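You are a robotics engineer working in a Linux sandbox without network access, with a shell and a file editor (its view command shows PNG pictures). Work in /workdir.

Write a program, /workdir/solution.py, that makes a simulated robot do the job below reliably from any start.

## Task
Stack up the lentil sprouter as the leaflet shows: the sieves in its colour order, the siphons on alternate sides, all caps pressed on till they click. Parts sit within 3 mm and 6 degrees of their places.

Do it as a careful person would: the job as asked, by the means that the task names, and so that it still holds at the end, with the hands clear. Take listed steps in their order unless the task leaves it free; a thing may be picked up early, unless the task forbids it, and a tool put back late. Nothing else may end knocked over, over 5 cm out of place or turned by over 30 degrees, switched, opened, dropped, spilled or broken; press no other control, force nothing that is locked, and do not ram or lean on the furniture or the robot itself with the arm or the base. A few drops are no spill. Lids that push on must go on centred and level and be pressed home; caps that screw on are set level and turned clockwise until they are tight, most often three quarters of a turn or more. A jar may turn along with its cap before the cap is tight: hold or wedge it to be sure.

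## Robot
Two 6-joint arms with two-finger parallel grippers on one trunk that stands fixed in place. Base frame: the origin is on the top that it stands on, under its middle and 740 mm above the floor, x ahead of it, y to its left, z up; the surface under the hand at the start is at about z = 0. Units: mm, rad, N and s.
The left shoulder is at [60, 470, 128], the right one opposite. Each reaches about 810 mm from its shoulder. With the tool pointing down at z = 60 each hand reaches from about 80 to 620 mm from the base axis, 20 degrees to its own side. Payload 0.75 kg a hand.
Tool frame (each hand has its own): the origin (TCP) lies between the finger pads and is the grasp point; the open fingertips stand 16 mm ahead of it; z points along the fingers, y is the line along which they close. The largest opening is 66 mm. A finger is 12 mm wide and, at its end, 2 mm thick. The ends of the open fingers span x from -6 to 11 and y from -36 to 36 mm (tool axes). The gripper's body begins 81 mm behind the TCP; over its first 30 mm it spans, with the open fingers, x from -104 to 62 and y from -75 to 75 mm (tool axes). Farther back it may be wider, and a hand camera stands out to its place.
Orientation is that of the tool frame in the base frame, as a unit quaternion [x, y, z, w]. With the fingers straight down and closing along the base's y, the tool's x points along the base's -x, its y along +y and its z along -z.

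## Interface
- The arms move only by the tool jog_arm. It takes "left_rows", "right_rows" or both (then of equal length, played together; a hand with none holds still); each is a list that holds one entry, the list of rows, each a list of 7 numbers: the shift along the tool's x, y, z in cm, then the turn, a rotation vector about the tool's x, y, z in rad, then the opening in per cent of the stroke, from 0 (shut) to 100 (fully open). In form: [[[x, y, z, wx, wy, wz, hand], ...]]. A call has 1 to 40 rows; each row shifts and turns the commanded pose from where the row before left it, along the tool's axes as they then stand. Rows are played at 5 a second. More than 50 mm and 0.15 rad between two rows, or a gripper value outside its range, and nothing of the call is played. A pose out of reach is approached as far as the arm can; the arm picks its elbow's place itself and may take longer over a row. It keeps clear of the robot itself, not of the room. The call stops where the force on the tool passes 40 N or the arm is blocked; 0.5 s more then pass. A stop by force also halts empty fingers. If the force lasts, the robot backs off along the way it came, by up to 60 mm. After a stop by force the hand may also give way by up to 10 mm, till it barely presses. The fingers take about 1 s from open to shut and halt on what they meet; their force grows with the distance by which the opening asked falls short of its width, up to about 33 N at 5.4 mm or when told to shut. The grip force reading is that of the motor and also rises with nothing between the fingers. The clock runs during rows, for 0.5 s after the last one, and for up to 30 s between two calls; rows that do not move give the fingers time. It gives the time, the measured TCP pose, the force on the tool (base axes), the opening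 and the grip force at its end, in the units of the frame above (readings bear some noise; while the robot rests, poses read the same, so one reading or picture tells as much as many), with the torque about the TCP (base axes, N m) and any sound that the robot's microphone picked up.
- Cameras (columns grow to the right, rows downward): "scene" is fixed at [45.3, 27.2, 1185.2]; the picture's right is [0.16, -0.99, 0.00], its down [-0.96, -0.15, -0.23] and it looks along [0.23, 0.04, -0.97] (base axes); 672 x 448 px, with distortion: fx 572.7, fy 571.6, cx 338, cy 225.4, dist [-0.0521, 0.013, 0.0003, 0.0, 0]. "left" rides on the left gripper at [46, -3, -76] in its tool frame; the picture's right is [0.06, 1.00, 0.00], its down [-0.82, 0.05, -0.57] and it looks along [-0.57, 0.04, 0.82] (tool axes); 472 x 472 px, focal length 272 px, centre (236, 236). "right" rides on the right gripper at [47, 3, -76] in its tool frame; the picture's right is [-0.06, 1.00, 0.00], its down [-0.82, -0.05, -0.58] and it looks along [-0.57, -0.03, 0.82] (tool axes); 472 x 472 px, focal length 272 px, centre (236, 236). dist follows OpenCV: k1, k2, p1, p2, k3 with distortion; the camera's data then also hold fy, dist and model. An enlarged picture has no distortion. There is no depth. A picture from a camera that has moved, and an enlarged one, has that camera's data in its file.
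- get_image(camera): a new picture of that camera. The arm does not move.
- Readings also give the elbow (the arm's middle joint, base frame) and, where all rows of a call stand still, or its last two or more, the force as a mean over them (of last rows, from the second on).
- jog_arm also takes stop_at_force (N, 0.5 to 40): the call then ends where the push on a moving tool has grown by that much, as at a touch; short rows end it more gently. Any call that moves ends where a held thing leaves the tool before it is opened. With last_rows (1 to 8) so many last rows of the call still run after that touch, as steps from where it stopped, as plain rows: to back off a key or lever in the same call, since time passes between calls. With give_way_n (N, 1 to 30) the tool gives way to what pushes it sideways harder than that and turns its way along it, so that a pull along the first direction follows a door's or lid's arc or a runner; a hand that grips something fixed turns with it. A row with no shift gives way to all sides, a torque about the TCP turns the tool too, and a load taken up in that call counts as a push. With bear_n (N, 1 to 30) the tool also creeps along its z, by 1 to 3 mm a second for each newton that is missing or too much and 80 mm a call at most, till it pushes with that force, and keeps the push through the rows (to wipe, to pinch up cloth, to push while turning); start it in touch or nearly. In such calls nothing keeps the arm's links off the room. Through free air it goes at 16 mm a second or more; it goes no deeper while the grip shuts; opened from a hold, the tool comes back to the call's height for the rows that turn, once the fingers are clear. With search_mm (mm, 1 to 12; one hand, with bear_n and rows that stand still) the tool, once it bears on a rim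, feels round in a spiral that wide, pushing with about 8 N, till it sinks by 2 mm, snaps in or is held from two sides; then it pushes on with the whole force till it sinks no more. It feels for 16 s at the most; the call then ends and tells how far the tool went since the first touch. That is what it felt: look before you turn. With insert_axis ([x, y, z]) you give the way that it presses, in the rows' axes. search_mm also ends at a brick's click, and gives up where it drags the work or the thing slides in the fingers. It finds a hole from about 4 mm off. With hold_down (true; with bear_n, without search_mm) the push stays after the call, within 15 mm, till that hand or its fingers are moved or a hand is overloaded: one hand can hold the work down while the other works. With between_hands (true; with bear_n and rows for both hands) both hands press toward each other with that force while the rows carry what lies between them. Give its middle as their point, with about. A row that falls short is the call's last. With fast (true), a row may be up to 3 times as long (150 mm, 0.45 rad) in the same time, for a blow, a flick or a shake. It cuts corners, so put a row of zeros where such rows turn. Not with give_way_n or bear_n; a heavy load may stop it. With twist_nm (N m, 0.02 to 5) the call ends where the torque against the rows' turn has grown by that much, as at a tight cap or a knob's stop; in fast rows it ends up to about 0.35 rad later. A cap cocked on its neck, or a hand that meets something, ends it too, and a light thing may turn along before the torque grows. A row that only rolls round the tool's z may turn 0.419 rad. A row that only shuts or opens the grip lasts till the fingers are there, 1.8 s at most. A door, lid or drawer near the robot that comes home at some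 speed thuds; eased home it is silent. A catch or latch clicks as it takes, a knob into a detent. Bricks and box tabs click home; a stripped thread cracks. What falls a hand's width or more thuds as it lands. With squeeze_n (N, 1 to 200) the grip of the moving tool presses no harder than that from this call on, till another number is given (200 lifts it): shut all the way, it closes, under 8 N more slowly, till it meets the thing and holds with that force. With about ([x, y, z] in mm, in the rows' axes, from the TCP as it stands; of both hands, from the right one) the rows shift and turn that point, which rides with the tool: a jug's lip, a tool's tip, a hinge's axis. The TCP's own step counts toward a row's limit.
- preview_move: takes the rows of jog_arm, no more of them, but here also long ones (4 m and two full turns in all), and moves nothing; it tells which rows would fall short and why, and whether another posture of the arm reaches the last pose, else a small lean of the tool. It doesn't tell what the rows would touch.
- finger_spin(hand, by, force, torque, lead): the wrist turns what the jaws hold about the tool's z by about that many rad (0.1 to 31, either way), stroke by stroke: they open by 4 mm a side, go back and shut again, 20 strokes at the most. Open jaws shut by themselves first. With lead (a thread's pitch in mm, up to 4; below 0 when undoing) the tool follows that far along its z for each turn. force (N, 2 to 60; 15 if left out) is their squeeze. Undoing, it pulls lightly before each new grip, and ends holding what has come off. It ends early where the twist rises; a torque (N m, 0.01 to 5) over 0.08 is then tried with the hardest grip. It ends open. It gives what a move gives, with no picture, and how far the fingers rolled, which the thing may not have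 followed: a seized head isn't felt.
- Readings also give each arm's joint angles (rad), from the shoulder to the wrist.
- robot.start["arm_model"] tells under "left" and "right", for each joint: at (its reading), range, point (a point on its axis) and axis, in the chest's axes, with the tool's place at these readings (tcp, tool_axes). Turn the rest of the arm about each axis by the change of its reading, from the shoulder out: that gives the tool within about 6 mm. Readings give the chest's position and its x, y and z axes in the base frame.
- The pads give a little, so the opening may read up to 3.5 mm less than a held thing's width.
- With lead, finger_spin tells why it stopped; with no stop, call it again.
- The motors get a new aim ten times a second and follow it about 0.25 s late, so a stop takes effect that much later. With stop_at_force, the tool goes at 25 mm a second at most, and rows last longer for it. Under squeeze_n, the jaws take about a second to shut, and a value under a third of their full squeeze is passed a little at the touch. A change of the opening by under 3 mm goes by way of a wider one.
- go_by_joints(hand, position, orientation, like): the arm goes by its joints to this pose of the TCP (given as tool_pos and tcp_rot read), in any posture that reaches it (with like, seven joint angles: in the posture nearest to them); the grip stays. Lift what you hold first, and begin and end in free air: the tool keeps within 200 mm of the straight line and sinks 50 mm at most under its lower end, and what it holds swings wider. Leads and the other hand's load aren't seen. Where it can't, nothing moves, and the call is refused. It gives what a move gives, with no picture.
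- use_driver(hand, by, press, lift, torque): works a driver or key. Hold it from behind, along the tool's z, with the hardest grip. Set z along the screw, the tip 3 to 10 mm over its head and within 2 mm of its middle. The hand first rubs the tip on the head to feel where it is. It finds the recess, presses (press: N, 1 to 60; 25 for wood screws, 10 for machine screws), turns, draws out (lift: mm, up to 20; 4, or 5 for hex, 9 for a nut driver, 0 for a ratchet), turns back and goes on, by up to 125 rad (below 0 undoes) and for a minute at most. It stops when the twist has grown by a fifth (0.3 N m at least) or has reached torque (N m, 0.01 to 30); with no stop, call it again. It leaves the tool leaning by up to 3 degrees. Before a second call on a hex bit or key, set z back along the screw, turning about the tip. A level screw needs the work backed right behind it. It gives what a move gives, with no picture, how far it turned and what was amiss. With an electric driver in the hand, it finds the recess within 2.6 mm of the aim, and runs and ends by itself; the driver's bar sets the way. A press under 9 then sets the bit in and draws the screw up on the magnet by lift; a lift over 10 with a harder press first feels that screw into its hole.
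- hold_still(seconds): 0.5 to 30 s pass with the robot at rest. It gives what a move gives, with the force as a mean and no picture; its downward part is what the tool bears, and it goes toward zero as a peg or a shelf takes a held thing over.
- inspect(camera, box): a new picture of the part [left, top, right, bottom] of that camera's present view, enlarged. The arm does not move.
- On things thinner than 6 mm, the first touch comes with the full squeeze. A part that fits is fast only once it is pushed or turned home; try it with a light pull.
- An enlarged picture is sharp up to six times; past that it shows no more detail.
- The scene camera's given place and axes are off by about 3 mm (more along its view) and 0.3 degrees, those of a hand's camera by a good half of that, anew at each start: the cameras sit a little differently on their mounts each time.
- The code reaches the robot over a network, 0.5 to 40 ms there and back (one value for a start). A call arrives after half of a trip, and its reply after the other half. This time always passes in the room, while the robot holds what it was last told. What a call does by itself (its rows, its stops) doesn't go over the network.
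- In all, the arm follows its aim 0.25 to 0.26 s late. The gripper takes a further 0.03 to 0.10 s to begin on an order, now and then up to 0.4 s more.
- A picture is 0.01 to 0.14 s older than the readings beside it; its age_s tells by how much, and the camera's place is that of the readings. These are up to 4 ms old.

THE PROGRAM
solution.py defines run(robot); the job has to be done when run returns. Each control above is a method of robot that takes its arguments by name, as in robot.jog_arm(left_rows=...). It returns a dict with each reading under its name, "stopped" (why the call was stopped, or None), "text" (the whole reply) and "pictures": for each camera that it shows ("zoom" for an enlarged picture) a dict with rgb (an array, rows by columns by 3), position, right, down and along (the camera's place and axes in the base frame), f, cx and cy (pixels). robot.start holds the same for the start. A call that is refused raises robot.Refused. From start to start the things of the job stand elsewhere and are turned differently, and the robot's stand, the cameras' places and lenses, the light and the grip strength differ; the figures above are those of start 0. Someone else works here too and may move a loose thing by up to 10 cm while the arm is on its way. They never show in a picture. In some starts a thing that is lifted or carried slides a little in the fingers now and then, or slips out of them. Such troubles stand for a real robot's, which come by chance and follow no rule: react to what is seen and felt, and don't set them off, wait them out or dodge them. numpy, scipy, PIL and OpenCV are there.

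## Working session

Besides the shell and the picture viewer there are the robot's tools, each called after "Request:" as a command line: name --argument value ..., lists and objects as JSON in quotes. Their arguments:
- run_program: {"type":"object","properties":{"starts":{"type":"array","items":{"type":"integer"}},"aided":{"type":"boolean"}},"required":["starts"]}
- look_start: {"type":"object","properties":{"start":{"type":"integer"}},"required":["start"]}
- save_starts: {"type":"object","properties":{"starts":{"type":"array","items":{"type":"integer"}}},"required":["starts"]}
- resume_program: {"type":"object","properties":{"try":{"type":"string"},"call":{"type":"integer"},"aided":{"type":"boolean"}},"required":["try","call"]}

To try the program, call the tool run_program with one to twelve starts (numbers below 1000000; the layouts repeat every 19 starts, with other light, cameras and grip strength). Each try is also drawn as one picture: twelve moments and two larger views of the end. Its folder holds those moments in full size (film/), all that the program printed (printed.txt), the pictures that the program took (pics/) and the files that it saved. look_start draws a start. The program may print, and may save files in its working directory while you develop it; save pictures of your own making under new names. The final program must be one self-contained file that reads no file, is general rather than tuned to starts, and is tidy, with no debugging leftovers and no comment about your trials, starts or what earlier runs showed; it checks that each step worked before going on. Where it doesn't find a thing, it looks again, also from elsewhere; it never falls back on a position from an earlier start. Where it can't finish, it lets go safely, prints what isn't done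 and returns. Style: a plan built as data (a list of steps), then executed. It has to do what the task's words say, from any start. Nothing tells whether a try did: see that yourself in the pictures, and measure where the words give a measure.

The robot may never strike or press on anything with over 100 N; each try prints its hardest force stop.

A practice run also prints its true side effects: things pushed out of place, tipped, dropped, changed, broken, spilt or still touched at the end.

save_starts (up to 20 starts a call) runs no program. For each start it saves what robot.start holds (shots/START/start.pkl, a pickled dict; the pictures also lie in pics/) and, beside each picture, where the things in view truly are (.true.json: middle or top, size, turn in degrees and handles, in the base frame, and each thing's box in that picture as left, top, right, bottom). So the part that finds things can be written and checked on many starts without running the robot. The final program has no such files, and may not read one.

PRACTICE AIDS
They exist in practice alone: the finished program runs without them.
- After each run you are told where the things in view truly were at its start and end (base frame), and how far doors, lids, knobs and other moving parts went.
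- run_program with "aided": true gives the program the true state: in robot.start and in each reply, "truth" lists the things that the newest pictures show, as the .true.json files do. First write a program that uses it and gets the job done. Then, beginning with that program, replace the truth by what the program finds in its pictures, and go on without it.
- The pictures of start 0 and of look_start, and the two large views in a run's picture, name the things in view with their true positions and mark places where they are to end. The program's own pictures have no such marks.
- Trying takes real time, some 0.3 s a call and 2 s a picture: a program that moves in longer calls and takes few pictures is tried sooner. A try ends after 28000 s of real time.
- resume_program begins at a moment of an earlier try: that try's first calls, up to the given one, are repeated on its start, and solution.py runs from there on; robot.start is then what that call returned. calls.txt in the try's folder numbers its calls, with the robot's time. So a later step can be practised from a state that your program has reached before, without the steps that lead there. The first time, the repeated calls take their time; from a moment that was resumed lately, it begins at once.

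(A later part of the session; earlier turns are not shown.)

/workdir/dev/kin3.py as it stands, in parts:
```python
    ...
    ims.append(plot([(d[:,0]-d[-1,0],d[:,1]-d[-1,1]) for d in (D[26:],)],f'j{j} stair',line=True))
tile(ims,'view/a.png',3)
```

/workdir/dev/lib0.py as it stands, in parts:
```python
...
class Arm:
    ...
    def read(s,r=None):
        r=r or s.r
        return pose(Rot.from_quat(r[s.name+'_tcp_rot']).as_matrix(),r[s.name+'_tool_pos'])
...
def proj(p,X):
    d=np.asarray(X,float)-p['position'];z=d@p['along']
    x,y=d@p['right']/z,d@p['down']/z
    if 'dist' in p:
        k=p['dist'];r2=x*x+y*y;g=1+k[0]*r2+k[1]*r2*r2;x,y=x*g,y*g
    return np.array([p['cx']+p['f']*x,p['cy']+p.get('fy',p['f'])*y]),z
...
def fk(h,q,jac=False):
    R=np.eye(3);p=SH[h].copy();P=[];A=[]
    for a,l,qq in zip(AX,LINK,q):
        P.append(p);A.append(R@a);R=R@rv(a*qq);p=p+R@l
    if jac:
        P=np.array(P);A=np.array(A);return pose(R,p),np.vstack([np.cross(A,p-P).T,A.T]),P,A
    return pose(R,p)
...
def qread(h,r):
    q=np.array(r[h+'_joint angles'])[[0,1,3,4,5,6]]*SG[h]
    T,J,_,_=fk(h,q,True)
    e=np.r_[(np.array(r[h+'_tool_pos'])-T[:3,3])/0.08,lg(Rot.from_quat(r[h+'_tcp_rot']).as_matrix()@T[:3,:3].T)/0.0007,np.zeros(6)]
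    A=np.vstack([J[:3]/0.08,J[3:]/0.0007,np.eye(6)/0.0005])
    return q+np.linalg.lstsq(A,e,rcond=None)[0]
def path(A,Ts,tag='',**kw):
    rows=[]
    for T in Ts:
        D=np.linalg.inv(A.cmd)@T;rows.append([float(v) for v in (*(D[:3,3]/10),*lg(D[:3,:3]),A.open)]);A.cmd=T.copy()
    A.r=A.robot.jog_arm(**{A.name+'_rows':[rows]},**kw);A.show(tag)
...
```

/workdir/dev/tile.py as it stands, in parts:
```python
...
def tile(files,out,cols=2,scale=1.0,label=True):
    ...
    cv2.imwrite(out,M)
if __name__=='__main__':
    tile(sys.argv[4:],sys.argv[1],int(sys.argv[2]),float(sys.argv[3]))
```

```bash
cd /workdir; mkdir -p src; cat > src/a_geom.py <<'E'
import itertools
from dataclasses import dataclass, field

import cv2
import numpy as np
from scipy.spatial.transform import Rotation

# ---------------------------------------------------------------- poses (mm, rad)

UP = np.array([0.0, 0.0, 1.0])
DEG = np.pi / 180
norm = np.linalg.norm
inv = np.linalg.inv


def rot(vector):
    return cv2.Rodrigues(np.asarray(vector, float))[0]


def rotvec(matrix):
    return Rotation.from_matrix(matrix[:3, :3]).as_rotvec()


def pose(place=(0, 0, 0), turn=None):
    result = np.eye(4)
    result[:3, 3] = place
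    if turn is not None:
        result[:3, :3] = turn
    return result


def flat(x, y, z=0.0, yaw=0.0):
    return pose((x, y, z), rot(UP * yaw))


def shifted(frame, by):
    return pose(by) @ frame


def apply(frame, points):
    return np.asarray(points, float) @ frame[:3, :3].T + frame[:3, 3]


def yaw_of(frame):
    return np.arctan2(frame[1, 0], frame[0, 0])


def tilt_of(frame):
    return np.arccos(np.clip(frame[2, 2], -1, 1))


def wrap(angle, period=2 * np.pi):
    return (angle + period / 2) % period - period / 2


def unit(vectors):
    return vectors / np.maximum(norm(vectors, axis=-1, keepdims=True), 1e-9)


def nudged(frame, step):
    """The frame shifted by step[:3] and turned about its own origin by step[3:]."""
    return pose(frame[:3, 3] + step[:3], rot(step[3:]) @ frame[:3, :3])


def offset(frame, origin):
    """The step that nudges origin onto frame."""
    return np.r_[frame[:3, 3] - origin[:3, 3], rotvec(frame[:3, :3] @ origin[:3, :3].T)]


def skew(v):
    return np.array([[0, -v[2], v[1]], [v[2], 0, -v[0]], [-v[1], v[0], 0.0]])


def lever(arm):
    """Carries a small step of a rigid body to a point that lies arm further on."""
    result = np.eye(6)
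    result[:3, 3:] = -skew(arm)
    return result


E
cat > src/b_shape.py <<'E'
# ---------------------------------------------------------------- shapes of the parts

class Solid:
    """A convex profile of (radius, height) points swept round a rectangle or a point."""

    def __init__(self, profile, core=(0, 0), x=0.0):
        self.profile = np.array(profile, float)
        self.core = np.array(core, float)
        self.centre = np.array([x, 0.0])
        sides = unit(np.roll(self.profile, -1, 0) - self.profile)
        self.normals = np.c_[sides[:, 1], -sides[:, 0]]
        self.limits = (self.normals * self.profile).sum(1)
        self.rings = [np.vstack(columns) for columns in zip(*[
            self.ring(i) for i, (radius, _) in enumerate(self.profile) if radius > FILLED])]

    def ring(self, index):
        """Points along one edge, their tangents and the normals of the two faces there."""
        radius, height = self.profile[index]
        places, outward = [], []
        for quarter, signs in enumerate(QUARTERS):
            out = np.array([np.cos(quarter * np.pi / 2), np.sin(quarter * np.pi / 2)])
            reach = self.core[1 - quarter % 2] + min(radius, 0)
            for along in spaced(-reach, reach, 2.5):
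                places.append(out * (self.core + radius) + along * np.array([-out[1], out[0]]))
                outward.append(out)
            for angle in spaced(0, np.pi / 2, 1.5 / max(radius, 0.1)) + quarter * np.pi / 2:
                outward.append(np.array([np.cos(angle), np.sin(angle)]))
                places.append(self.core * signs + radius * outward[-1])
        outward, ones = np.array(outward), np.ones(len(places))
        faces = [np.c_[outward * n[0], ones * n[1]] for n in self.normals[[index - 1, index]]]
        return (np.c_[places + self.centre, ones * height],
                np.c_[-outward[:, 1], outward[:, 0], 0 * ones], *faces)

    def outline(self, eye):
        """Points, tangents and outward normals of the contour as seen from eye."""
        points, tangents, before, after = self.rings
        rays = eye - points
        turning = (rays * before).sum(1) * (rays * after).sum(1) < 0
        pieces = [(points[turning], tangents[turning], (before + after)[turning])]
        for low, high, normal in zip(self.profile, np.roll(self.profile, -1, 0), self.normals):
            if abs(normal[0]) < 0.3 or min(low[0], high[0]) <= 0 or norm(high - low) < 2.5:
                continue
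            for signs, side in itertools.product(QUARTERS, (1, -1)):
                corner = self.centre + self.core * signs
                toward = eye[:2] - corner
                cosine = (low[0] - normal[1] * (eye[2] - low[1]) / normal[0]) / norm(toward)
                angle = np.arctan2(toward[1], toward[0]) + side * np.arccos(np.clip(cosine, -1, 1))
                out = np.array([np.cos(angle), np.sin(angle)])
                if abs(cosine) < 1 and (out * signs > 0).all():
                    a, b = (np.r_[corner + out * end[0], end[1]] for end in (low, high))
                    shares = spaced(0, 1, 1.5 / norm(b - a))[:, None]
                    pieces.append((a + shares * (b - a), unit(b - a) + 0 * shares,
                                   np.r_[out * normal[0], normal[1]] + 0 * shares))
        return [np.vstack(columns) for columns in zip(*pieces)]

    def distance(self, points):
        """About how far points lie outside the solid; below zero inside."""
        dx = np.abs(points[..., 0] - self.centre[0]) - self.core[0]
        dy = np.abs(points[..., 1]) - self.core[1]
        radius = np.hypot(np.maximum(dx, 0), np.maximum(dy, 0)) + np.minimum(np.maximum(dx, dy), 0)
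        return np.max([radius * n[0] + points[..., 2] * n[1] - limit
                       for n, limit in zip(self.normals, self.limits)], axis=0)

    def hides(self, points, eye, margin):
        """Which points lie behind the solid, grown by margin, as seen from eye."""
        rays = unit(eye - points)
        rays[np.abs(rays) < 1e-6] = 1e-6
        wide = self.core + self.profile[:, 0].max()
        low = np.r_[self.centre - wide, self.profile[:, 1].min()] - max(margin, 0)
        high = np.r_[self.centre + wide, self.profile[:, 1].max()] + max(margin, 0)
        a, b = (low - points) / rays, (high - points) / rays
        enter, leave = np.maximum(np.minimum(a, b).max(1), 0), np.maximum(a, b).min(1)
        crossing = np.flatnonzero(leave > enter)
        lengths = np.linspace(enter[crossing], leave[crossing], 32)[..., None]
        hidden = np.zeros(len(points), bool)
        hidden[crossing] = (self.distance(points[crossing] + lengths * rays[crossing]) < margin).any(0)
        return hidden


QUARTERS = np.array([(1, 1), (-1, 1), (-1, -1), (1, -1)])
FILLED = -100.0


def spaced(low, high, step):
    count = int(round((high - low) / step))
    return low + (np.arange(count) + 0.5) * (high - low) / max(count, 1)


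def block(length, width, corner, bottom, top, bevel=0.0, wall=None, x=0.0):
    """A box with round corners; with wall, only a frame of that thickness."""
    inner = FILLED if wall is None else corner - wall
    profile = [(inner, bottom), (corner, bottom), (corner, top - bevel)]
    profile += [(corner - bevel, top)] * (bevel > 0)
    profile += [(inner + bevel, top), (inner, top - bevel)] if wall and bevel else [(inner, top)]
    return Solid(profile, (length / 2 - corner, width / 2 - corner), x)


def post(width, bottom, top, bevel=0.0, wall=None, x=0.0):
    return block(width, width, width / 2, bottom, top, bevel, wall, x)


E
cat > src/c_fit.py <<'E'
# ---------------------------------------------------------------- fitting shapes to a picture

class View:
    """A picture without distortion and the pose that its camera is believed to have."""

    def __init__(self, picture, camera=None, blocked=None):
        self.rgb = picture["rgb"].astype(np.float32)
        self.focal = picture["f"]
        self.centre = np.array([picture["cx"], picture["cy"]]) - 0.5
        self.camera = camera_of(picture) if camera is None else camera
        self.blocked = np.zeros(self.rgb.shape[:2], bool) if blocked is None else blocked

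    @property
    def eye(self):
        return self.camera[:3, 3]

    def local(self, points):
        return (points - self.eye) @ self.camera[:3, :3]

    def pixels(self, points):
        local = self.local(points)
        return self.centre + self.focal * local[..., :2] / np.maximum(local[..., 2:], 1.0)

    def scale(self, point):
        """Pixels to a millimetre at that point."""
        return self.focal / max(self.local(point)[2], 30.0)

    def shows(self, pixels, border=2):
        size = np.array(self.blocked.shape[::-1])
        whole = np.clip(np.round(pixels), 0, size - 1).astype(int)
        inside = ((pixels >= border) & (pixels <= size - 1 - border)).all(-1)
        return inside & ~self.blocked[whole[..., 1], whole[..., 0]]

    def on_plane(self, pixels, height):
        rays = np.c_[(np.atleast_2d(pixels) - self.centre) / self.focal,
                     np.ones(len(np.atleast_2d(pixels)))] @ self.camera[:3, :3].T
        return self.eye + rays * ((height - self.eye[2]) / np.minimum(rays[:, 2:], -1e-3))


def camera_of(picture):
    axes = np.array([picture[name] for name in ("right", "down", "along")]).T
    return pose(picture["position"], Rotation.from_matrix(axes).as_matrix())


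def sample(image, pixels):
    """Values of image between its pixels; pixels is rows x columns x 2."""
    return cv2.remap(image, pixels.astype(np.float32), None, cv2.INTER_LINEAR,
                     borderMode=cv2.BORDER_REPLICATE)


def hidden_by(bodies, points, eye, margin):
    hidden = np.zeros(len(points), bool)
    for shape, frame in bodies:
        back = inv(frame)
        for solid in shape.solids:
            hidden |= solid.hides(apply(back, points), apply(back, eye), margin)
    return hidden


def contour(view, bodies, covers=()):
    """The visible outline of (shape, pose) bodies: points, normals in the picture and tints."""
    pieces = []
    for shape, frame in bodies:
        for solid in shape.solids:
            points, tangents, outward = solid.outline(apply(inv(frame), view.eye))
            pieces.append((apply(frame, points), tangents @ frame[:3, :3].T,
                           outward @ frame[:3, :3].T, np.tile(shape.tint, (len(points), 1))))
    points, tangents, outward, tints = (np.vstack(columns) for columns in zip(*pieces))
    pixels = view.pixels(points)
    normals = unit(view.pixels(points + 0.1 * tangents) - pixels)[:, ::-1] * (1, -1)
    normals *= np.sign((normals * (view.pixels(points + 0.1 * outward) - pixels)).sum(1))[:, None]
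    seen = np.flatnonzero(view.shows(pixels))
    seen = seen[~hidden_by(bodies, points[seen], view.eye, -0.15)]
    seen = seen[~hidden_by(covers, points[seen], view.eye, 1.2)]
    return points[seen], normals[seen], tints[seen]


def edges_across(view, pixels, normals, tints, reach):
    """The strongest colour steps on each normal: their distances (pixels) and merits (0 to 1)."""
    steps = np.arange(-np.ceil(reach) - 1.5, np.ceil(reach) + 2, 0.5)
    lines = pixels[:, None] + steps[:, None] * normals[:, None]
    sideways = (normals[:, ::-1] * (1, -1))[:, None]
    colours = sum(sample(view.rgb, lines + k * sideways) for k in (-1.2, 0, 1.2)) / 3
    change = (colours[:, :-3] - colours[:, 3:]) / (
        (colours[:, :-3] + colours[:, 3:]).mean(2, keepdims=True) / 2 + 25)
    change = 1.8 * change - 0.8 * change.mean(2, keepdims=True)
    size = norm(change, axis=2)
    left, middle, right = size[:, :-2], size[:, 1:-1], size[:, 2:]
    peak = (middle >= left) & (middle > right) & (middle > 0.05) & view.shows(lines[:, 2:-3], 1)
    agrees = (change[:, 1:-1] * tints[:, None]).sum(2) / (middle + 1e-6)
    merits = peak * middle / (middle + 0.2) * np.clip(0.55 + 2 * agrees, 0.15, 1)
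    places = steps[2:-3] + 0.25 + 0.25 * (left - right) / np.minimum(left + right - 2 * middle, -1e-6)
    best = np.argsort(-merits, axis=1)[:, :5]
    merits = np.take_along_axis(merits, best, 1)
    return np.where(merits > 0, np.take_along_axis(places, best, 1), 0), merits


def edge_rates(view, points, normals, origin):
    """How far each outline point moves along its normal (pixels) as its body is nudged."""
    local = view.local(points)
    slope = np.c_[normals, -(normals * local[:, :2]).sum(1) / local[:, 2]] * view.focal / local[:, 2:]
    slope = slope @ view.camera[:3, :3].T
    return np.c_[slope, np.cross(points - origin, slope)]


@dataclass
class Fit:
    pose: np.ndarray
    support: float = 0.0        # share of the visible outline that lies on an edge
    count: int = 0              # visible outline points
    information: np.ndarray = field(default_factory=lambda: np.zeros((6, 6)))
    pull: np.ndarray = field(default_factory=lambda: np.zeros(6))


def fit(view, bodies, guess, doubt, covers=(), start=None, reach=6.0):
    """Moves a rigid group of (shape, pose in the group) until its outline lies on edges.

    guess and its covariance doubt hold the result in place where the picture does not.
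    """
    frame = guess if start is None else start
    stiffness = inv(doubt)
    finest = max(0.7, 0.22 * view.scale(frame[:3, 3]))
    result = Fit(frame)
    for widths in np.geomspace(max(reach * 0.6, finest), finest, 12).reshape(3, 4):
        points, normals, tints = contour(view, [(s, frame @ p) for s, p in bodies], covers)
        if len(points) < 8:
            return Fit(frame)
        places, merits = edges_across(view, view.pixels(points), normals, tints, 2 * widths[0] + 1)
        rates = edge_rates(view, points, normals, frame[:3, 3])
        strayed, step, rows = offset(frame, guess), np.zeros(6), np.arange(len(points))
        for width in np.repeat(widths, 2):
            misses = places - (rates @ step)[:, None]
            likely = merits * np.exp(-0.5 * (misses / width) ** 2)
            chosen = likely.argmax(1)
            weights = likely[rows, chosen] / width ** 2
            information = rates.T @ (rates * weights[:, None])
            step = np.linalg.solve(information + stiffness,
                                   rates.T @ (weights * places[rows, chosen]) - stiffness @ strayed)
        frame = nudged(frame, step)
        result = Fit(frame, np.minimum(likely.max(1) / 0.4, 1).mean(), len(points),
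                     information, stiffness @ (strayed + step))
    return result


def spread(shift, turn):
    """A covariance of small steps from standard deviations, each one number or three."""
    return np.diag(np.r_[np.ones(3) * shift, np.ones(3) * turn] ** 2)


E
cat > dev/shapefit.py <<'E'
import sys,json,glob,pickle
exec(open('src/a_geom.py').read()+open('src/b_shape.py').read()+open('src/c_fit.py').read())
sys.path.insert(0,'dev');from tile import tile
np.set_printoptions(precision=2,suppress=True,linewidth=200)
from types import SimpleNamespace as NS
def load(f):
    p=json.load(open(f[:-4]+'.json'));p['rgb']=cv2.imread(f)[...,::-1].copy();return p
def draw(view,bodies,covers=(),k=2,im=None):
    if im is None: im=cv2.resize(view.rgb[...,::-1].astype(np.uint8),None,fx=k,fy=k,interpolation=cv2.INTER_CUBIC)
    P,N,_=contour(view,bodies,covers)
    for u in view.pixels(P): cv2.circle(im,tuple(np.round(((u+.5)*k-.5)*16).astype(int)),10,(255,0,255),-1,cv2.LINE_AA,4)
    return im
W=unit(np.array([0,.5,1]));G=unit(np.array([-1,1,0.2]))
PAR=dict(tray=dict(L=120.4,W=85.4,c=7,b=37,w=3.4,bev=.5,dx=22.5,dt=16,dl=74,dw=2.4,px=41,pt=22,pw=8,fl=10),
 lid=dict(L=120,W=85,t=11.5,hl=14,hw=36,ht=30,cx=-35,cw=23,ct=20,cwall=5,px=38,pw=8,pt=20),
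 pan=dict(L=120,W=85,w=4,ft=10,fc=10,FL=140,FW=105),
 sieve=dict(L=76,c=6,t=5,kw=12,kt=18),
 funnel=dict(R=25,h=14,r=10,h2=30,sw=13,t=42),
 cap=dict(w=15,h=13,w2=14,t=18),vent=dict(w=22,h=9,w2=21,t=14))
def make(k,p):
    p=NS(**p)
    if k=='tray': return NS(tint=W,solids=[block(p.L,p.W,p.c,p.b,40,p.bev,p.w),block(p.dw,p.dl,1,p.fl,p.dt,.6,x=p.dx),post(p.pw,p.fl,p.pt,1,x=p.px)])
    if k=='lid': return NS(tint=G,solids=[block(p.L,p.W,1.5,7,p.t,.8),block(113,78,3,0,7),block(p.hl,p.hw,4,p.t,p.ht,2.2),post(p.cw,p.t,p.ct,.5,p.cwall,x=p.cx),post(p.pw,p.t,p.pt,1,x=p.px)])
    if k=='pan': return NS(tint=G,solids=[block(p.L,p.W,2,p.ft,40,.8,p.w),block(p.FL,p.FW,p.fc,0,p.ft)])
    if k=='sieve': return NS(tint=unit(np.array([1,.3,-.3])),solids=[block(p.L,p.L,p.c,0,p.t),post(p.kw,p.t,p.kt,.8)])
    if k=='funnel': return NS(tint=W,solids=[Solid([(FILLED,0),(p.R,0),(p.R,p.h),(p.r,p.h2),(FILLED,p.h2)]),post(p.sw,p.h2,p.t,1)])
    if k in('cap','vent'): return NS(tint=W if k=='vent' else unit(np.array([.6,-1,-.3])),solids=[post(p.w,0,p.h),post(p.w2,p.h,p.t,1)])
def calib(k,obs,free=None):
    par=dict(PAR[k]);names=free or list(par);views=[];poses=[]
    for f,px,z,yaw in obs:
        v=View(load(f));c=v.on_plane(np.array(px,float),z)[0];best=None
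        for dy in np.arange(-10,11,5) if k in('tray','lid','sieve') else [0]:
          for dd in itertools.product((-2,0,2),(-2,0,2)):
            r=fit(v,[(make(k,par),np.eye(4))],flat(c[0]+dd[0],c[1]+dd[1],0,(yaw+dy)*DEG),spread([9,9,2],[.004,.004,.2]),reach=14)
            if best is None or r.support>best.support: best=r
        views.append(v);poses.append(best.pose)
    for it in range(8):
        n=len(names);N=n+6*len(views);H=np.zeros((N,N));g=np.zeros(N)
        for i,nm in enumerate(names):
            w=1/(.15 if nm in('L','W','FL','FW','R') else 2)**2;H[i,i]=w;g[i]=w*(PAR[k][nm]-par[nm])
        for i,v in enumerate(views):
            T=poses[i];S=make(k,par);P,Nn,ti=contour(v,[(S,T)]);u=v.pixels(P);wd=max(1.2,5-it)
            pl,me=edges_across(v,u,Nn,ti,2*wd);lk=me*np.exp(-.5*(pl/wd)**2);ch=lk.argmax(1);w=lk.max(1);d=pl[np.arange(len(P)),ch]
            J=np.zeros((len(P),N));J[:,n+6*i:n+6*i+6]=edge_rates(v,P,Nn,T[:3,3])
            for j,nm in enumerate(names):
                P2,N2,_=contour(v,[(make(k,{**par,nm:par[nm]+.05}),T)]);u2=v.pixels(P2)
                D=norm(P[:,None]-P2[None],axis=2)+5*norm(Nn[:,None]-N2[None],axis=2);m=D.argmin(1)
                J[:,j]=np.clip(((u2[m]-u)*unit(Nn+N2[m])).sum(1)/.05,-1.2*v.scale(P[0]),1.2*v.scale(P[0]))*(D.min(1)<2)
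            H+=J.T@(J*w[:,None]);g+=J.T@(w*d)
            pr=inv(spread([99,99,4],[.005,.005,9]));sl=slice(n+6*i,n+6*i+6);H[sl,sl]+=pr;g[sl]-=pr@offset(T,flat(*T[:2,3],0,yaw_of(T)))
        x=np.linalg.solve(H,g)
        for j,nm in enumerate(names): par[nm]+=x[j]
        if 'bev' in par: par['bev']=max(par['bev'],.05)
        poses=[nudged(T,x[n+6*i:n+6*i+6]) for i,T in enumerate(poses)]
    sd=np.sqrt(np.diag(inv(H)))
    print(k,' '.join('%s=%.2f(%.2f)'%(nm,par[nm],s) for nm,s in zip(names,sd)),[round(T[2,3],1) for T in poses])
    return [draw(v,[(make(k,par),T)],k=1) for v,T in zip(views,poses)]
if __name__=='__main__':
    A='runs/003_start10/pics/%03d_zoom.png';B='runs/006_start13/pics/%03d_zoom.png';ims=[]
    ims+=calib('tray',[(A%10,(337,215),40,-51),(A%12,(335,215),40,-47),(B%6,(337,152),40,-28),(B%2,(336,224),40,-124)])[1:3]
    ims+=calib('lid',[(A%8,(332,237),11,142),(B%1,(335,215),11,51)])[1:]
    ims+=calib('pan',[(B%3,(352,148),40,-90)])
    ims+=calib('sieve',[(A%11,(380,163),5,-100),(B%5,(332,225),5,-10)])[1:]
    ims+=calib('funnel',[(A%9,(333,212),14,0),(B%4,(312,101),42,0)])[1:]
    ims+=calib('vent',[(A%11,(213,393),14,0),(B%7,(336,198),14,0)])[1:]
    ims+=calib('cap',[(A%11,(178,42),18,0)])
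    tile(ims,'view/a.png',2)
E
time python3 dev/shapefit.py
```

```text
Traceback (most recent call last):
  File "/workdir/dev/shapefit.py", line 60, in <module>
    ims+=calib('tray',[(A%10,(337,215),40,-51),(A%12,(335,215),40,-47),(B%6,(337,152),40,-28),(B%2,(336,224),40,-124)])[1:3]
         ~~~~~^^^^^^^^^^^^^^^^^^^^^^^^^^^^^^^^^^^^^^^^^^^^^^^^^^^^^^^^^^^^^^^^^^^^^^^^^^^^^^^^^^^^^^^^^^^^^^^^^^^^^^^^^
  File "/workdir/dev/shapefit.py", line 42, in calib
    T=poses[i];S=make(k,par);P,Nn,ti=contour(v,[(S,T)]);u=v.pixels(P);wd=max(1.2,5-it)
                 ~~~~^^^^^^^
  File "/workdir/dev/shapefit.py", line 22, in make
    if k=='tray': return NS(tint=W,solids=[block(p.L,p.W,p.c,p.b,40,p.bev,p.w),block(p.dw,p.dl,1,p.fl,p.dt,.6,x=p.dx),post(p.pw,p.fl,p.pt,1,x=p.px)])
                                           ~~~~~^^^^^^^^^^^^^^^^^^^^^^^^^^^^^^
  File "<string>", line 173, in block
TypeError: can't multiply sequence by non-int of type 'numpy.bool'

real	0m5.216s
user	0m5.190s
sys	0m0.144s
```

View /workdir/view/a.png

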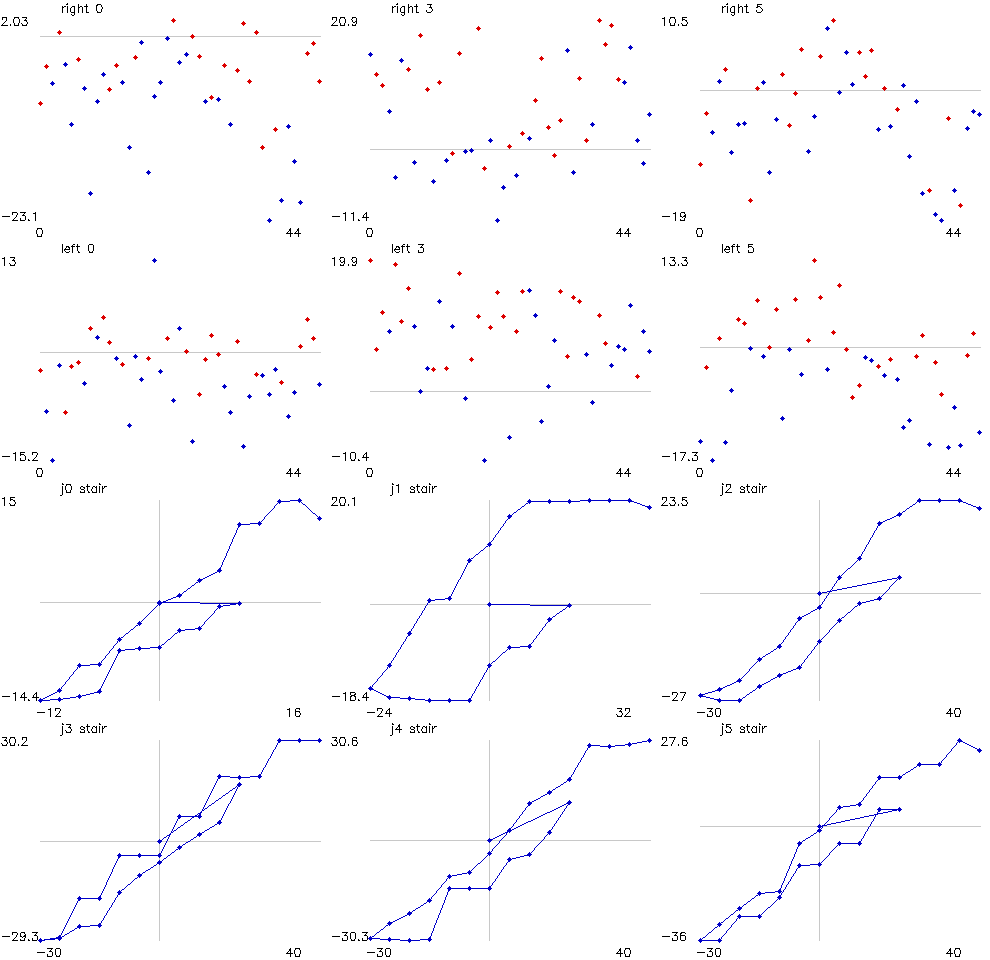

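```bash
cd /workdir; rm view/a.png; sed -i 's/    profile += \[(corner - bevel, top)\] \* (bevel > 0)/    profile += [(corner - bevel, top)] if bevel else []/' src/b_shape.py; time python3 dev/shapefit.py
```

```text
tray L=120.33(0.12) W=85.25(0.09) c=8.34(0.11) b=36.31(0.10) w=2.92(0.03) bev=0.18(0.18) dx=22.98(0.05) dt=16.18(0.14) dl=75.39(0.37) dw=2.20(0.11) px=42.09(0.11) pt=20.26(0.16) pw=7.53(0.13) fl=11.75(0.14) [np.float64(-8.4), np.float64(-4.5), np.float64(0.1), np.float64(-1.3)]
lid L=120.10(0.11) W=84.87(0.11) t=10.98(0.14) hl=19.51(0.33) hw=33.81(0.18) ht=29.61(0.16) cx=-35.98(0.11) cw=20.66(0.14) ct=20.21(0.12) cwall=3.96(0.11) px=39.52(0.28) pw=6.17(0.20) pt=21.22(0.27) [np.float64(-4.3), np.float64(-1.7)]
pan L=120.05(0.14) W=85.10(0.13) w=2.27(0.13) ft=10.51(0.14) fc=13.43(0.36) FL=139.98(0.14) FW=104.92(0.13) [np.float64(6.3)]
sieve L=75.85(0.13) c=5.70(0.22) t=4.93(0.24) kw=11.21(0.14) kt=18.44(0.18) [np.float64(-6.9), np.float64(-0.5)]
funnel R=24.88(0.07) h=14.65(0.21) r=9.41(0.15) h2=31.17(0.18) sw=11.83(0.08) t=41.62(0.21) [np.float64(-3.7), np.float64(4.4)]
vent w=21.33(0.13) h=9.72(0.13) w2=20.72(0.15) t=14.38(0.16) [np.float64(-1.7), np.float64(4.1)]
cap w=14.77(0.17) h=15.58(0.77) w2=14.72(0.26) t=16.83(0.77) [np.float64(0.1)]
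real	0m20.106s
user	0m20.144s
sys	0m0.156s
```

View /workdir/view/a.png

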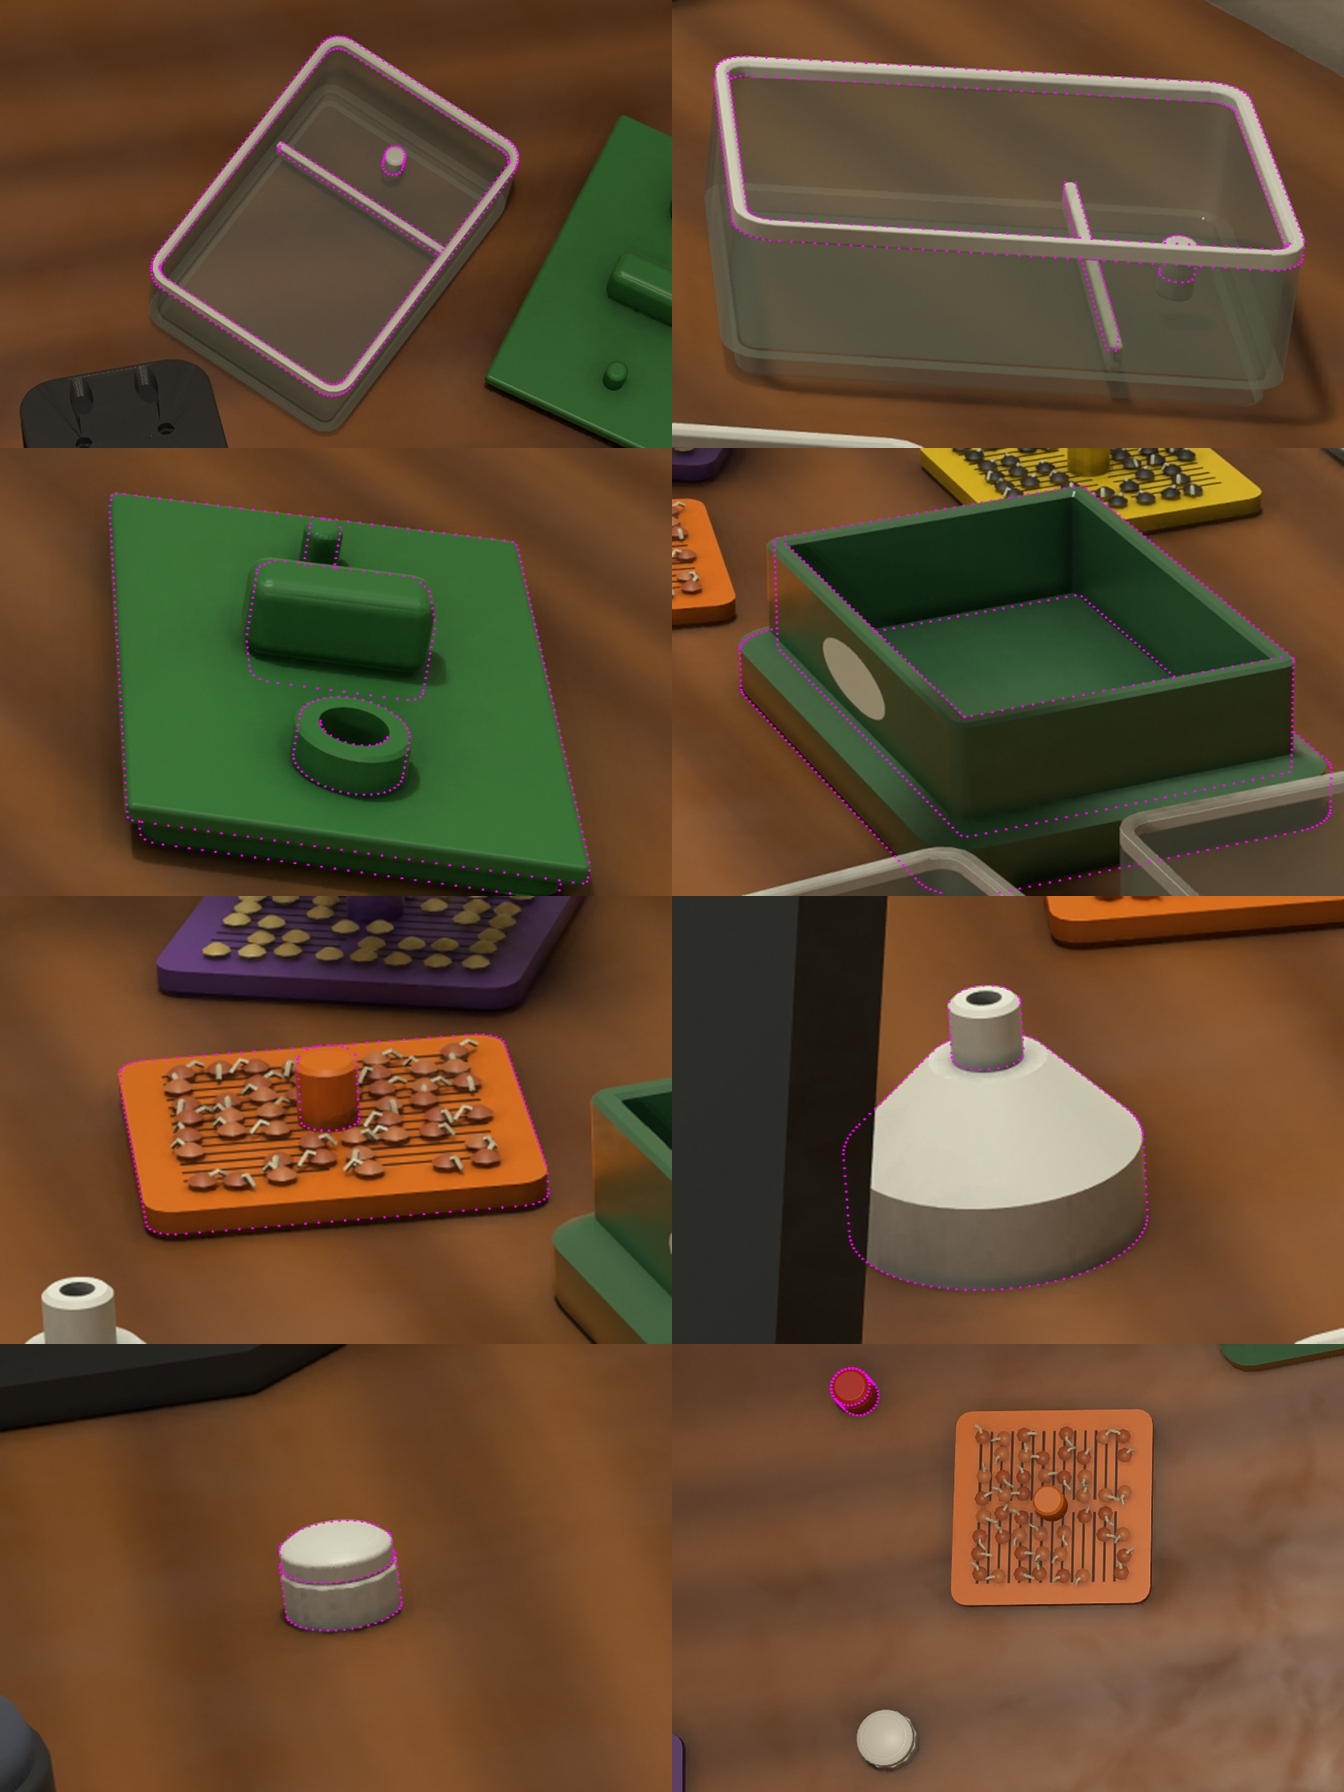

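```bash
cd /workdir; cat > dev/truepose.py <<'E'
exec(open('dev/shapefit.py').read().split("if __name__")[0])
import lib0
PAR['tray'].update(L=120.2,W=85.2,c=8.2,b=36.4,w=2.95,bev=0.2,dx=23,dt=16,dl=75.4,dw=2.2,px=42,pt=20.5,pw=7.7,fl=9)
PAR['lid'].update(t=11,hl=14,hw=34,ht=29.7,cx=-36,cw=20.7,ct=20,cwall=4,px=39,pw=7.7,pt=21)
PAR['pan'].update(w=3.5,fc=12);PAR['sieve'].update(kw=11.8);PAR['funnel'].update(h=14.6,r=9.4,h2=31.2,sw=12,t=41.8)
S={k:make(k,PAR[k]) for k in PAR}
TINT=dict(green=G,orange=[1,.3,-.3],blue=[-1,0,1],yellow=[.3,1,-.3],purple=[-.3,-.5,1])
for c,t in TINT.items(): S[c]=make('sieve',PAR['sieve']);S[c].tint=unit(np.array(t,float))
def kind(n):
    for k in list(TINT)+['tray','lid','pan','funnel','cap']:
        if k in n: return k
FINGER=np.array([(7.5,-.7,17),(7.5,3.5,17),(-7.5,-.7,17),(-45,-.7,-55),(18,22,-40),(29,50,-55),(-45,50,-55)])
def fmask(p,tool,gap):
    v=View(p);m=np.zeros(v.blocked.shape,np.uint8)
    for s in (1,-1):
        u=v.pixels(apply(tool,(FINGER+[0,gap/2,0])*[1,s,1]));cv2.fillConvexPoly(m,cv2.convexHull(np.round(u).astype(np.int32)),1)
    return m>0
if __name__=='__main__':
  run=sys.argv[1];Lg=pickle.load(open(f'runs/{run}/log.pkl','rb'));truth=Lg.pop()
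  bodies=[(S[kind(t['name'])],flat(*t['centre'][:2],0,t['yaw']*DEG)) for t in truth]
  out=[];ims=[]
  for i,(tag,h,cmd,r) in enumerate(Lg):
    if tag!='at': continue
    tool=pose(r[h+'_tool_pos'],Rotation.from_quat(r[h+'_tcp_rot']).as_matrix())
    v=View(r['pic'],blocked=fmask(r['pic'],tool,66));O=pose(tool[:3,3])
    B=[(s,inv(O)@T) for s,T in bodies if v.shows(v.pixels(T[:3,3]),-20) and v.local(T[:3,3])[2]>30]
    if len(B)<3: continue
    v2=View({**r['pic'],'rgb':cv2.GaussianBlur(r['pic']['rgb'],(0,0),1.2)},blocked=v.blocked)
    P,N,ti=contour(v,[(s,O@T) for s,T in B]);P,N,ti=P[::3],N[::3],ti[::3]
    if len(P)<100: continue
    gx,gy=[cv2.GaussianBlur(cv2.Sobel(np.log(v2.rgb+25),-1,a,b),(0,0),.8) for a,b in((1,0),(0,1))]
    c=[]
    grid=np.array(list(itertools.product(np.arange(-6,6.1,.6),np.arange(-6,6.1,.6),np.arange(-6,6.1,1.2))))*DEG
    Rm=Rotation.from_rotvec(grid).as_matrix();U=v.pixels((P-O[:3,3])@Rm.transpose(0,2,1)+O[:3,3])
    sc=np.clip(-((sample(gx,U)*N[:,:1]+sample(gy,U)*N[:,1:])*ti).sum(2),0,.4).mean(1)
    best=max((fit(v,B,O,spread(15,.1),start=nudged(O,np.r_[0,0,0,grid[k]]),reach=7) for k in np.argsort(-sc)[[0,3,12]]),key=lambda f:f.support)
    best=fit(v,B,O,spread(15,.1),start=best.pose,reach=3)
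    true=O@inv(best.pose)@tool
    out.append(dict(h=h,q=lib0.qread(h,r),tool=tool,true=true,sup=best.support,cov=inv(best.information+1e-6*np.eye(6)),prev=lib0.qread(h,Lg[i-1][3]),cam=inv(tool)@v.camera))
    if len(out)%12==0: ims.append(draw(v,[(s,best.pose@T) for s,T in B],k=1));ims[-1][v.blocked]+=np.uint8([40,0,0]);print(h,round(best.support,2),offset(true,tool)/[1,1,1,DEG,DEG,DEG])
  pickle.dump(out,open(f'dev/{run}.pkl','wb'));tile(ims[:6],f'view/{run}.png',3)
E
time (python3 dev/truepose.py 008_start10 & python3 dev/truepose.py 007_start3 >/dev/null; wait)
```

```text
right 0.8 [ 8.53  2.42 -4.13 -2.52 -5.14  2.1 ]
right 0.84 [ 2.84 -2.04 -3.43 -4.53 -3.3   3.64]
left 0.87 [ 5.79 12.11 -1.55  2.45  2.45  0.07]
left 0.9 [ 1.14  6.36 -1.34  0.25  3.8  -1.01]
left 0.84 [ 5.07 10.23 -0.95  1.81  3.28 -0.95]
left 0.9 [ 4.06  9.67  1.52  1.3   3.11 -0.34]
real	0m32.445s
user	0m55.349s
sys	0m5.584s
```

View /workdir/view/008_start10.png

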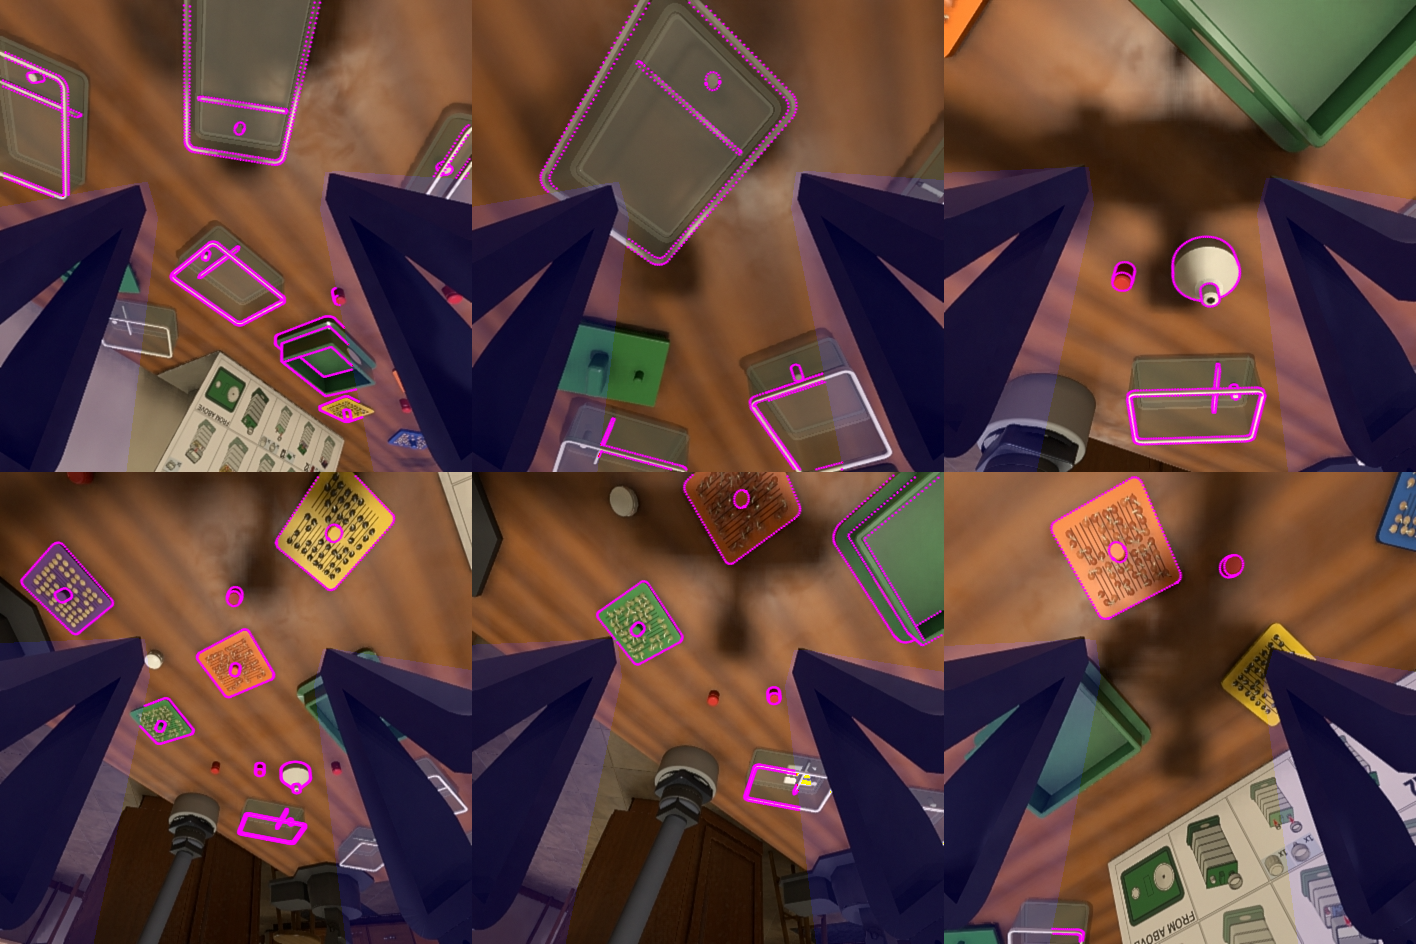

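```bash
cd /workdir; cat > dev/regress.py <<'E'
exec(open('dev/shapefit.py').read().split("if __name__")[0])
import lib0
def feats(d,groups):
    T,J,P,A=lib0.fk(d['h'],d['q'],True);R=T[:3,:3];F={}
    F['off']=J*DEG
    F['toolr']=np.vstack([np.zeros((3,3)),R])*DEG;F['toolp']=np.vstack([R,np.zeros((3,3))])
    com=P[5];g=np.array([np.cross(A[j],com-P[j])[2] for j in range(6)])/-300
    F['grav']=(J*g*DEG)[:,[1,2]];F['gravw']=(J*g*DEG)[:,[3,4]]
    F['back']=J*np.sign(d['q']-d['prev'])*DEG
    F['gsign']=(J*np.tanh(g*100)*DEG)[:,[3,4]]
    F['base']=lever(T[:3,3]-P[0])[:,:5]*[1,1,1,DEG,DEG]
    F['len']=np.vstack([np.array([unit(P[2]-P[1]),unit(P[4]-P[2])]).T,np.zeros((3,2))])
    F['scale']=J*(d['q']-[0,0,1.5,0,1.5,0])*DEG
    F['sin']=np.hstack([J*np.sin(d['q']),J*np.cos(d['q'])])[:,[0,5,6,11]]*DEG
    return [F[k] for k in groups]
for run in ('008_start10','007_start3'):
  for h in ('left','right'):
    D=[d for d in pickle.load(open(f'dev/{run}.pkl','rb')) if d['h']==h and d['sup']>.68]
    E=np.array([offset(d['true'],d['tool']) for d in D]);w=np.array([1,1,1,250,250,250])
    print(run,h,len(D))
    for groups in (['off'],['off','toolr','toolp'],['off','toolr','toolp','grav'],['off','toolr','toolp','grav','back'],['off','toolr','toolp','grav','gravw','gsign'],['off','toolr','toolp','grav','base','len'],['off','toolr','toolp','grav','scale']):
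        X=np.vstack([np.hstack(feats(d,groups))*w[:,None] for d in D]);y=(E*w).ravel();ww=np.ones(len(y))
        for it in range(5):
            c=np.linalg.solve(X.T@(X*ww[:,None])+.05*np.eye(X.shape[1]),X.T@(y*ww));r=y-X@c;ww=1/(1+(r/2)**2)
        print(' ',groups[-1],1.48*np.median(abs(r.reshape(-1,6)),0),' '.join('%.1f'%x for x in c))
E
python3 dev/regress.py
```

```text
008_start10 left 40
  off [2.09 2.52 2.68 1.36 1.7  0.59] 2.1 1.3 -1.3 -1.3 3.3 3.0
  toolp [2.33 3.19 2.2  1.08 1.19 0.49] 2.0 1.2 -1.2 -1.2 3.3 1.4 0.2 -0.1 1.4 -1.4 1.1 -0.0
  grav [1.78 3.3  1.09 1.52 1.6  0.5 ] 2.0 2.4 -1.4 -1.2 3.2 1.4 0.1 -0.2 1.4 -1.0 1.1 -0.6 -0.8 0.0
  back [1.89 3.12 1.08 1.49 1.52 0.56] 2.0 2.4 -1.3 -1.2 3.2 1.4 0.1 -0.2 1.4 -1.0 1.1 -0.7 -0.8 0.0 -0.0 0.0 0.0 -0.0 -0.0 -0.0
  gsign [1.86 3.32 1.04 1.47 1.36 0.49] 2.0 2.5 -1.7 -1.2 3.2 1.4 0.1 -0.2 1.4 -0.8 1.1 -0.6 -0.8 0.4 2.4 -2.9 -0.1 0.0
  len [0.89 0.6  0.72 0.7  0.84 0.41] 0.5 0.3 0.5 -1.0 3.3 0.7 0.1 -0.1 0.7 -1.2 1.0 -2.9 -0.1 -0.7 11.1 2.3 -4.3 -0.1 0.3 0.1 -1.2
  scale [1.66 2.64 0.73 1.29 1.32 0.52] 1.7 4.6 -2.2 -1.2 2.9 1.4 0.1 -0.2 1.4 -0.9 1.4 -2.2 -2.7 1.3 -0.3 1.2 -0.5 -0.4 0.1 -0.1
008_start10 right 33
  off [1.65 1.51 0.96 0.99 1.03 0.4 ] 2.7 0.2 0.9 -5.6 -2.5 1.3
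  toolp [2.18 1.58 1.1  0.93 0.97 0.27] 2.6 0.0 0.4 -5.6 -2.0 0.6 0.0 0.1 0.6 -0.5 1.2 3.3
  grav [2.13 1.6  1.08 0.95 0.9  0.28] 2.6 -0.1 0.4 -5.6 -2.0 0.6 0.0 0.1 0.6 -0.5 1.1 3.5 0.1 0.0
  back [1.91 1.65 0.88 0.7  0.88 0.24] 2.6 -0.0 0.7 -5.6 -2.1 0.6 0.0 0.1 0.6 -0.5 1.1 2.9 0.1 -0.2 0.0 -0.0 0.0 0.1 0.0 0.0
  gsign [1.99 1.59 1.09 0.78 1.02 0.24] 2.6 -0.1 0.4 -5.6 -2.0 0.6 0.0 0.1 0.6 -0.5 1.1 3.3 0.1 0.1 -3.4 -1.1 0.1 0.1
  len [0.44 0.66 0.76 0.51 0.71 0.25] 1.7 -0.3 0.6 -5.4 -1.9 0.2 -0.1 0.1 0.2 -0.1 0.5 2.8 0.1 -0.2 -3.2 4.4 -0.4 -0.3 -0.2 -0.7 -0.2
  scale [1.95 1.54 1.07 0.83 0.96 0.28] 2.6 -0.2 0.5 -5.6 -2.1 0.6 0.0 0.1 0.6 -0.5 1.2 3.1 0.2 -0.0 -0.0 -0.1 -0.1 0.4 -0.0 -0.0
007_start3 left 41
  off [1.18 1.16 0.69 1.23 1.32 0.4 ] -0.1 0.1 0.0 1.0 0.7 0.9
  toolp [1.12 1.13 0.78 0.86 0.9  0.52] -0.2 0.2 0.1 1.1 0.6 0.4 0.0 -0.2 0.4 0.1 0.3 -1.0
  grav [1.16 1.07 0.69 0.89 0.85 0.53] -0.2 0.3 0.4 1.1 0.6 0.4 0.1 -0.2 0.4 0.1 0.3 -1.1 -0.1 -0.2
  back [1.13 1.04 0.81 0.85 0.86 0.55] -0.2 0.3 0.4 1.1 0.5 0.4 0.1 -0.2 0.4 0.1 0.3 -1.2 -0.1 -0.2 -0.0 -0.0 -0.0 0.0 -0.0 0.0
  gsign [1.17 1.13 0.62 0.82 0.97 0.48] -0.2 0.3 0.8 1.1 0.5 0.4 0.0 -0.2 0.4 0.1 0.4 -1.1 -0.1 -0.7 -0.1 1.9 0.0 -0.0
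  len [1.03 0.61 0.8  0.68 0.89 0.34] -0.4 -0.7 0.9 1.1 0.8 0.3 0.0 -0.2 0.3 -0.0 0.4 -3.0 0.1 -0.7 1.7 -0.4 -4.6 0.3 0.3 0.4 0.6
  scale [1.15 0.74 0.77 0.9  0.95 0.53] -0.3 2.1 -1.4 1.1 0.5 0.4 0.1 -0.2 0.4 0.1 0.4 -1.2 -1.6 1.6 -0.1 1.5 0.1 0.0 0.4 -0.0
007_start3 right 39
  off [1.13 1.51 0.98 0.54 0.99 0.43] -0.3 -0.3 0.1 0.4 -0.0 -1.2
  toolp [0.66 0.79 0.99 0.68 0.99 0.25] -0.3 -0.3 0.5 0.4 -0.5 -0.6 -0.0 0.0 -0.6 0.9 0.2 -2.8
  grav [0.66 0.8  1.02 0.61 1.03 0.25] -0.3 -0.4 0.7 0.4 -0.5 -0.6 -0.0 0.0 -0.6 0.9 0.1 -2.8 0.0 -0.1
  back [0.69 0.75 0.72 0.75 0.97 0.29] -0.3 -0.4 0.8 0.4 -0.5 -0.6 -0.0 0.0 -0.6 0.9 0.2 -2.8 0.0 -0.3 -0.0 0.0 -0.0 -0.0 0.0 -0.0
  gsign [0.66 0.8  1.   0.63 1.12 0.26] -0.3 -0.4 0.6 0.5 -0.5 -0.6 -0.0 0.0 -0.6 0.9 0.1 -2.7 0.0 -0.1 1.5 0.3 -0.0 -0.0
  len [0.62 0.64 0.76 0.74 0.84 0.3 ] -0.1 -0.4 0.6 0.3 -0.6 -0.5 -0.0 0.1 -0.5 0.6 0.3 0.1 0.1 0.2 0.3 -1.6 1.4 0.3 -0.1 1.5 1.3
  scale [0.78 0.84 0.99 0.67 1.21 0.39] -0.4 -0.2 0.4 0.5 -0.4 -0.6 -0.0 0.0 -0.6 0.8 0.0 -2.1 -0.1 0.0 0.1 0.3 0.2 -0.4 0.1 -0.0
```

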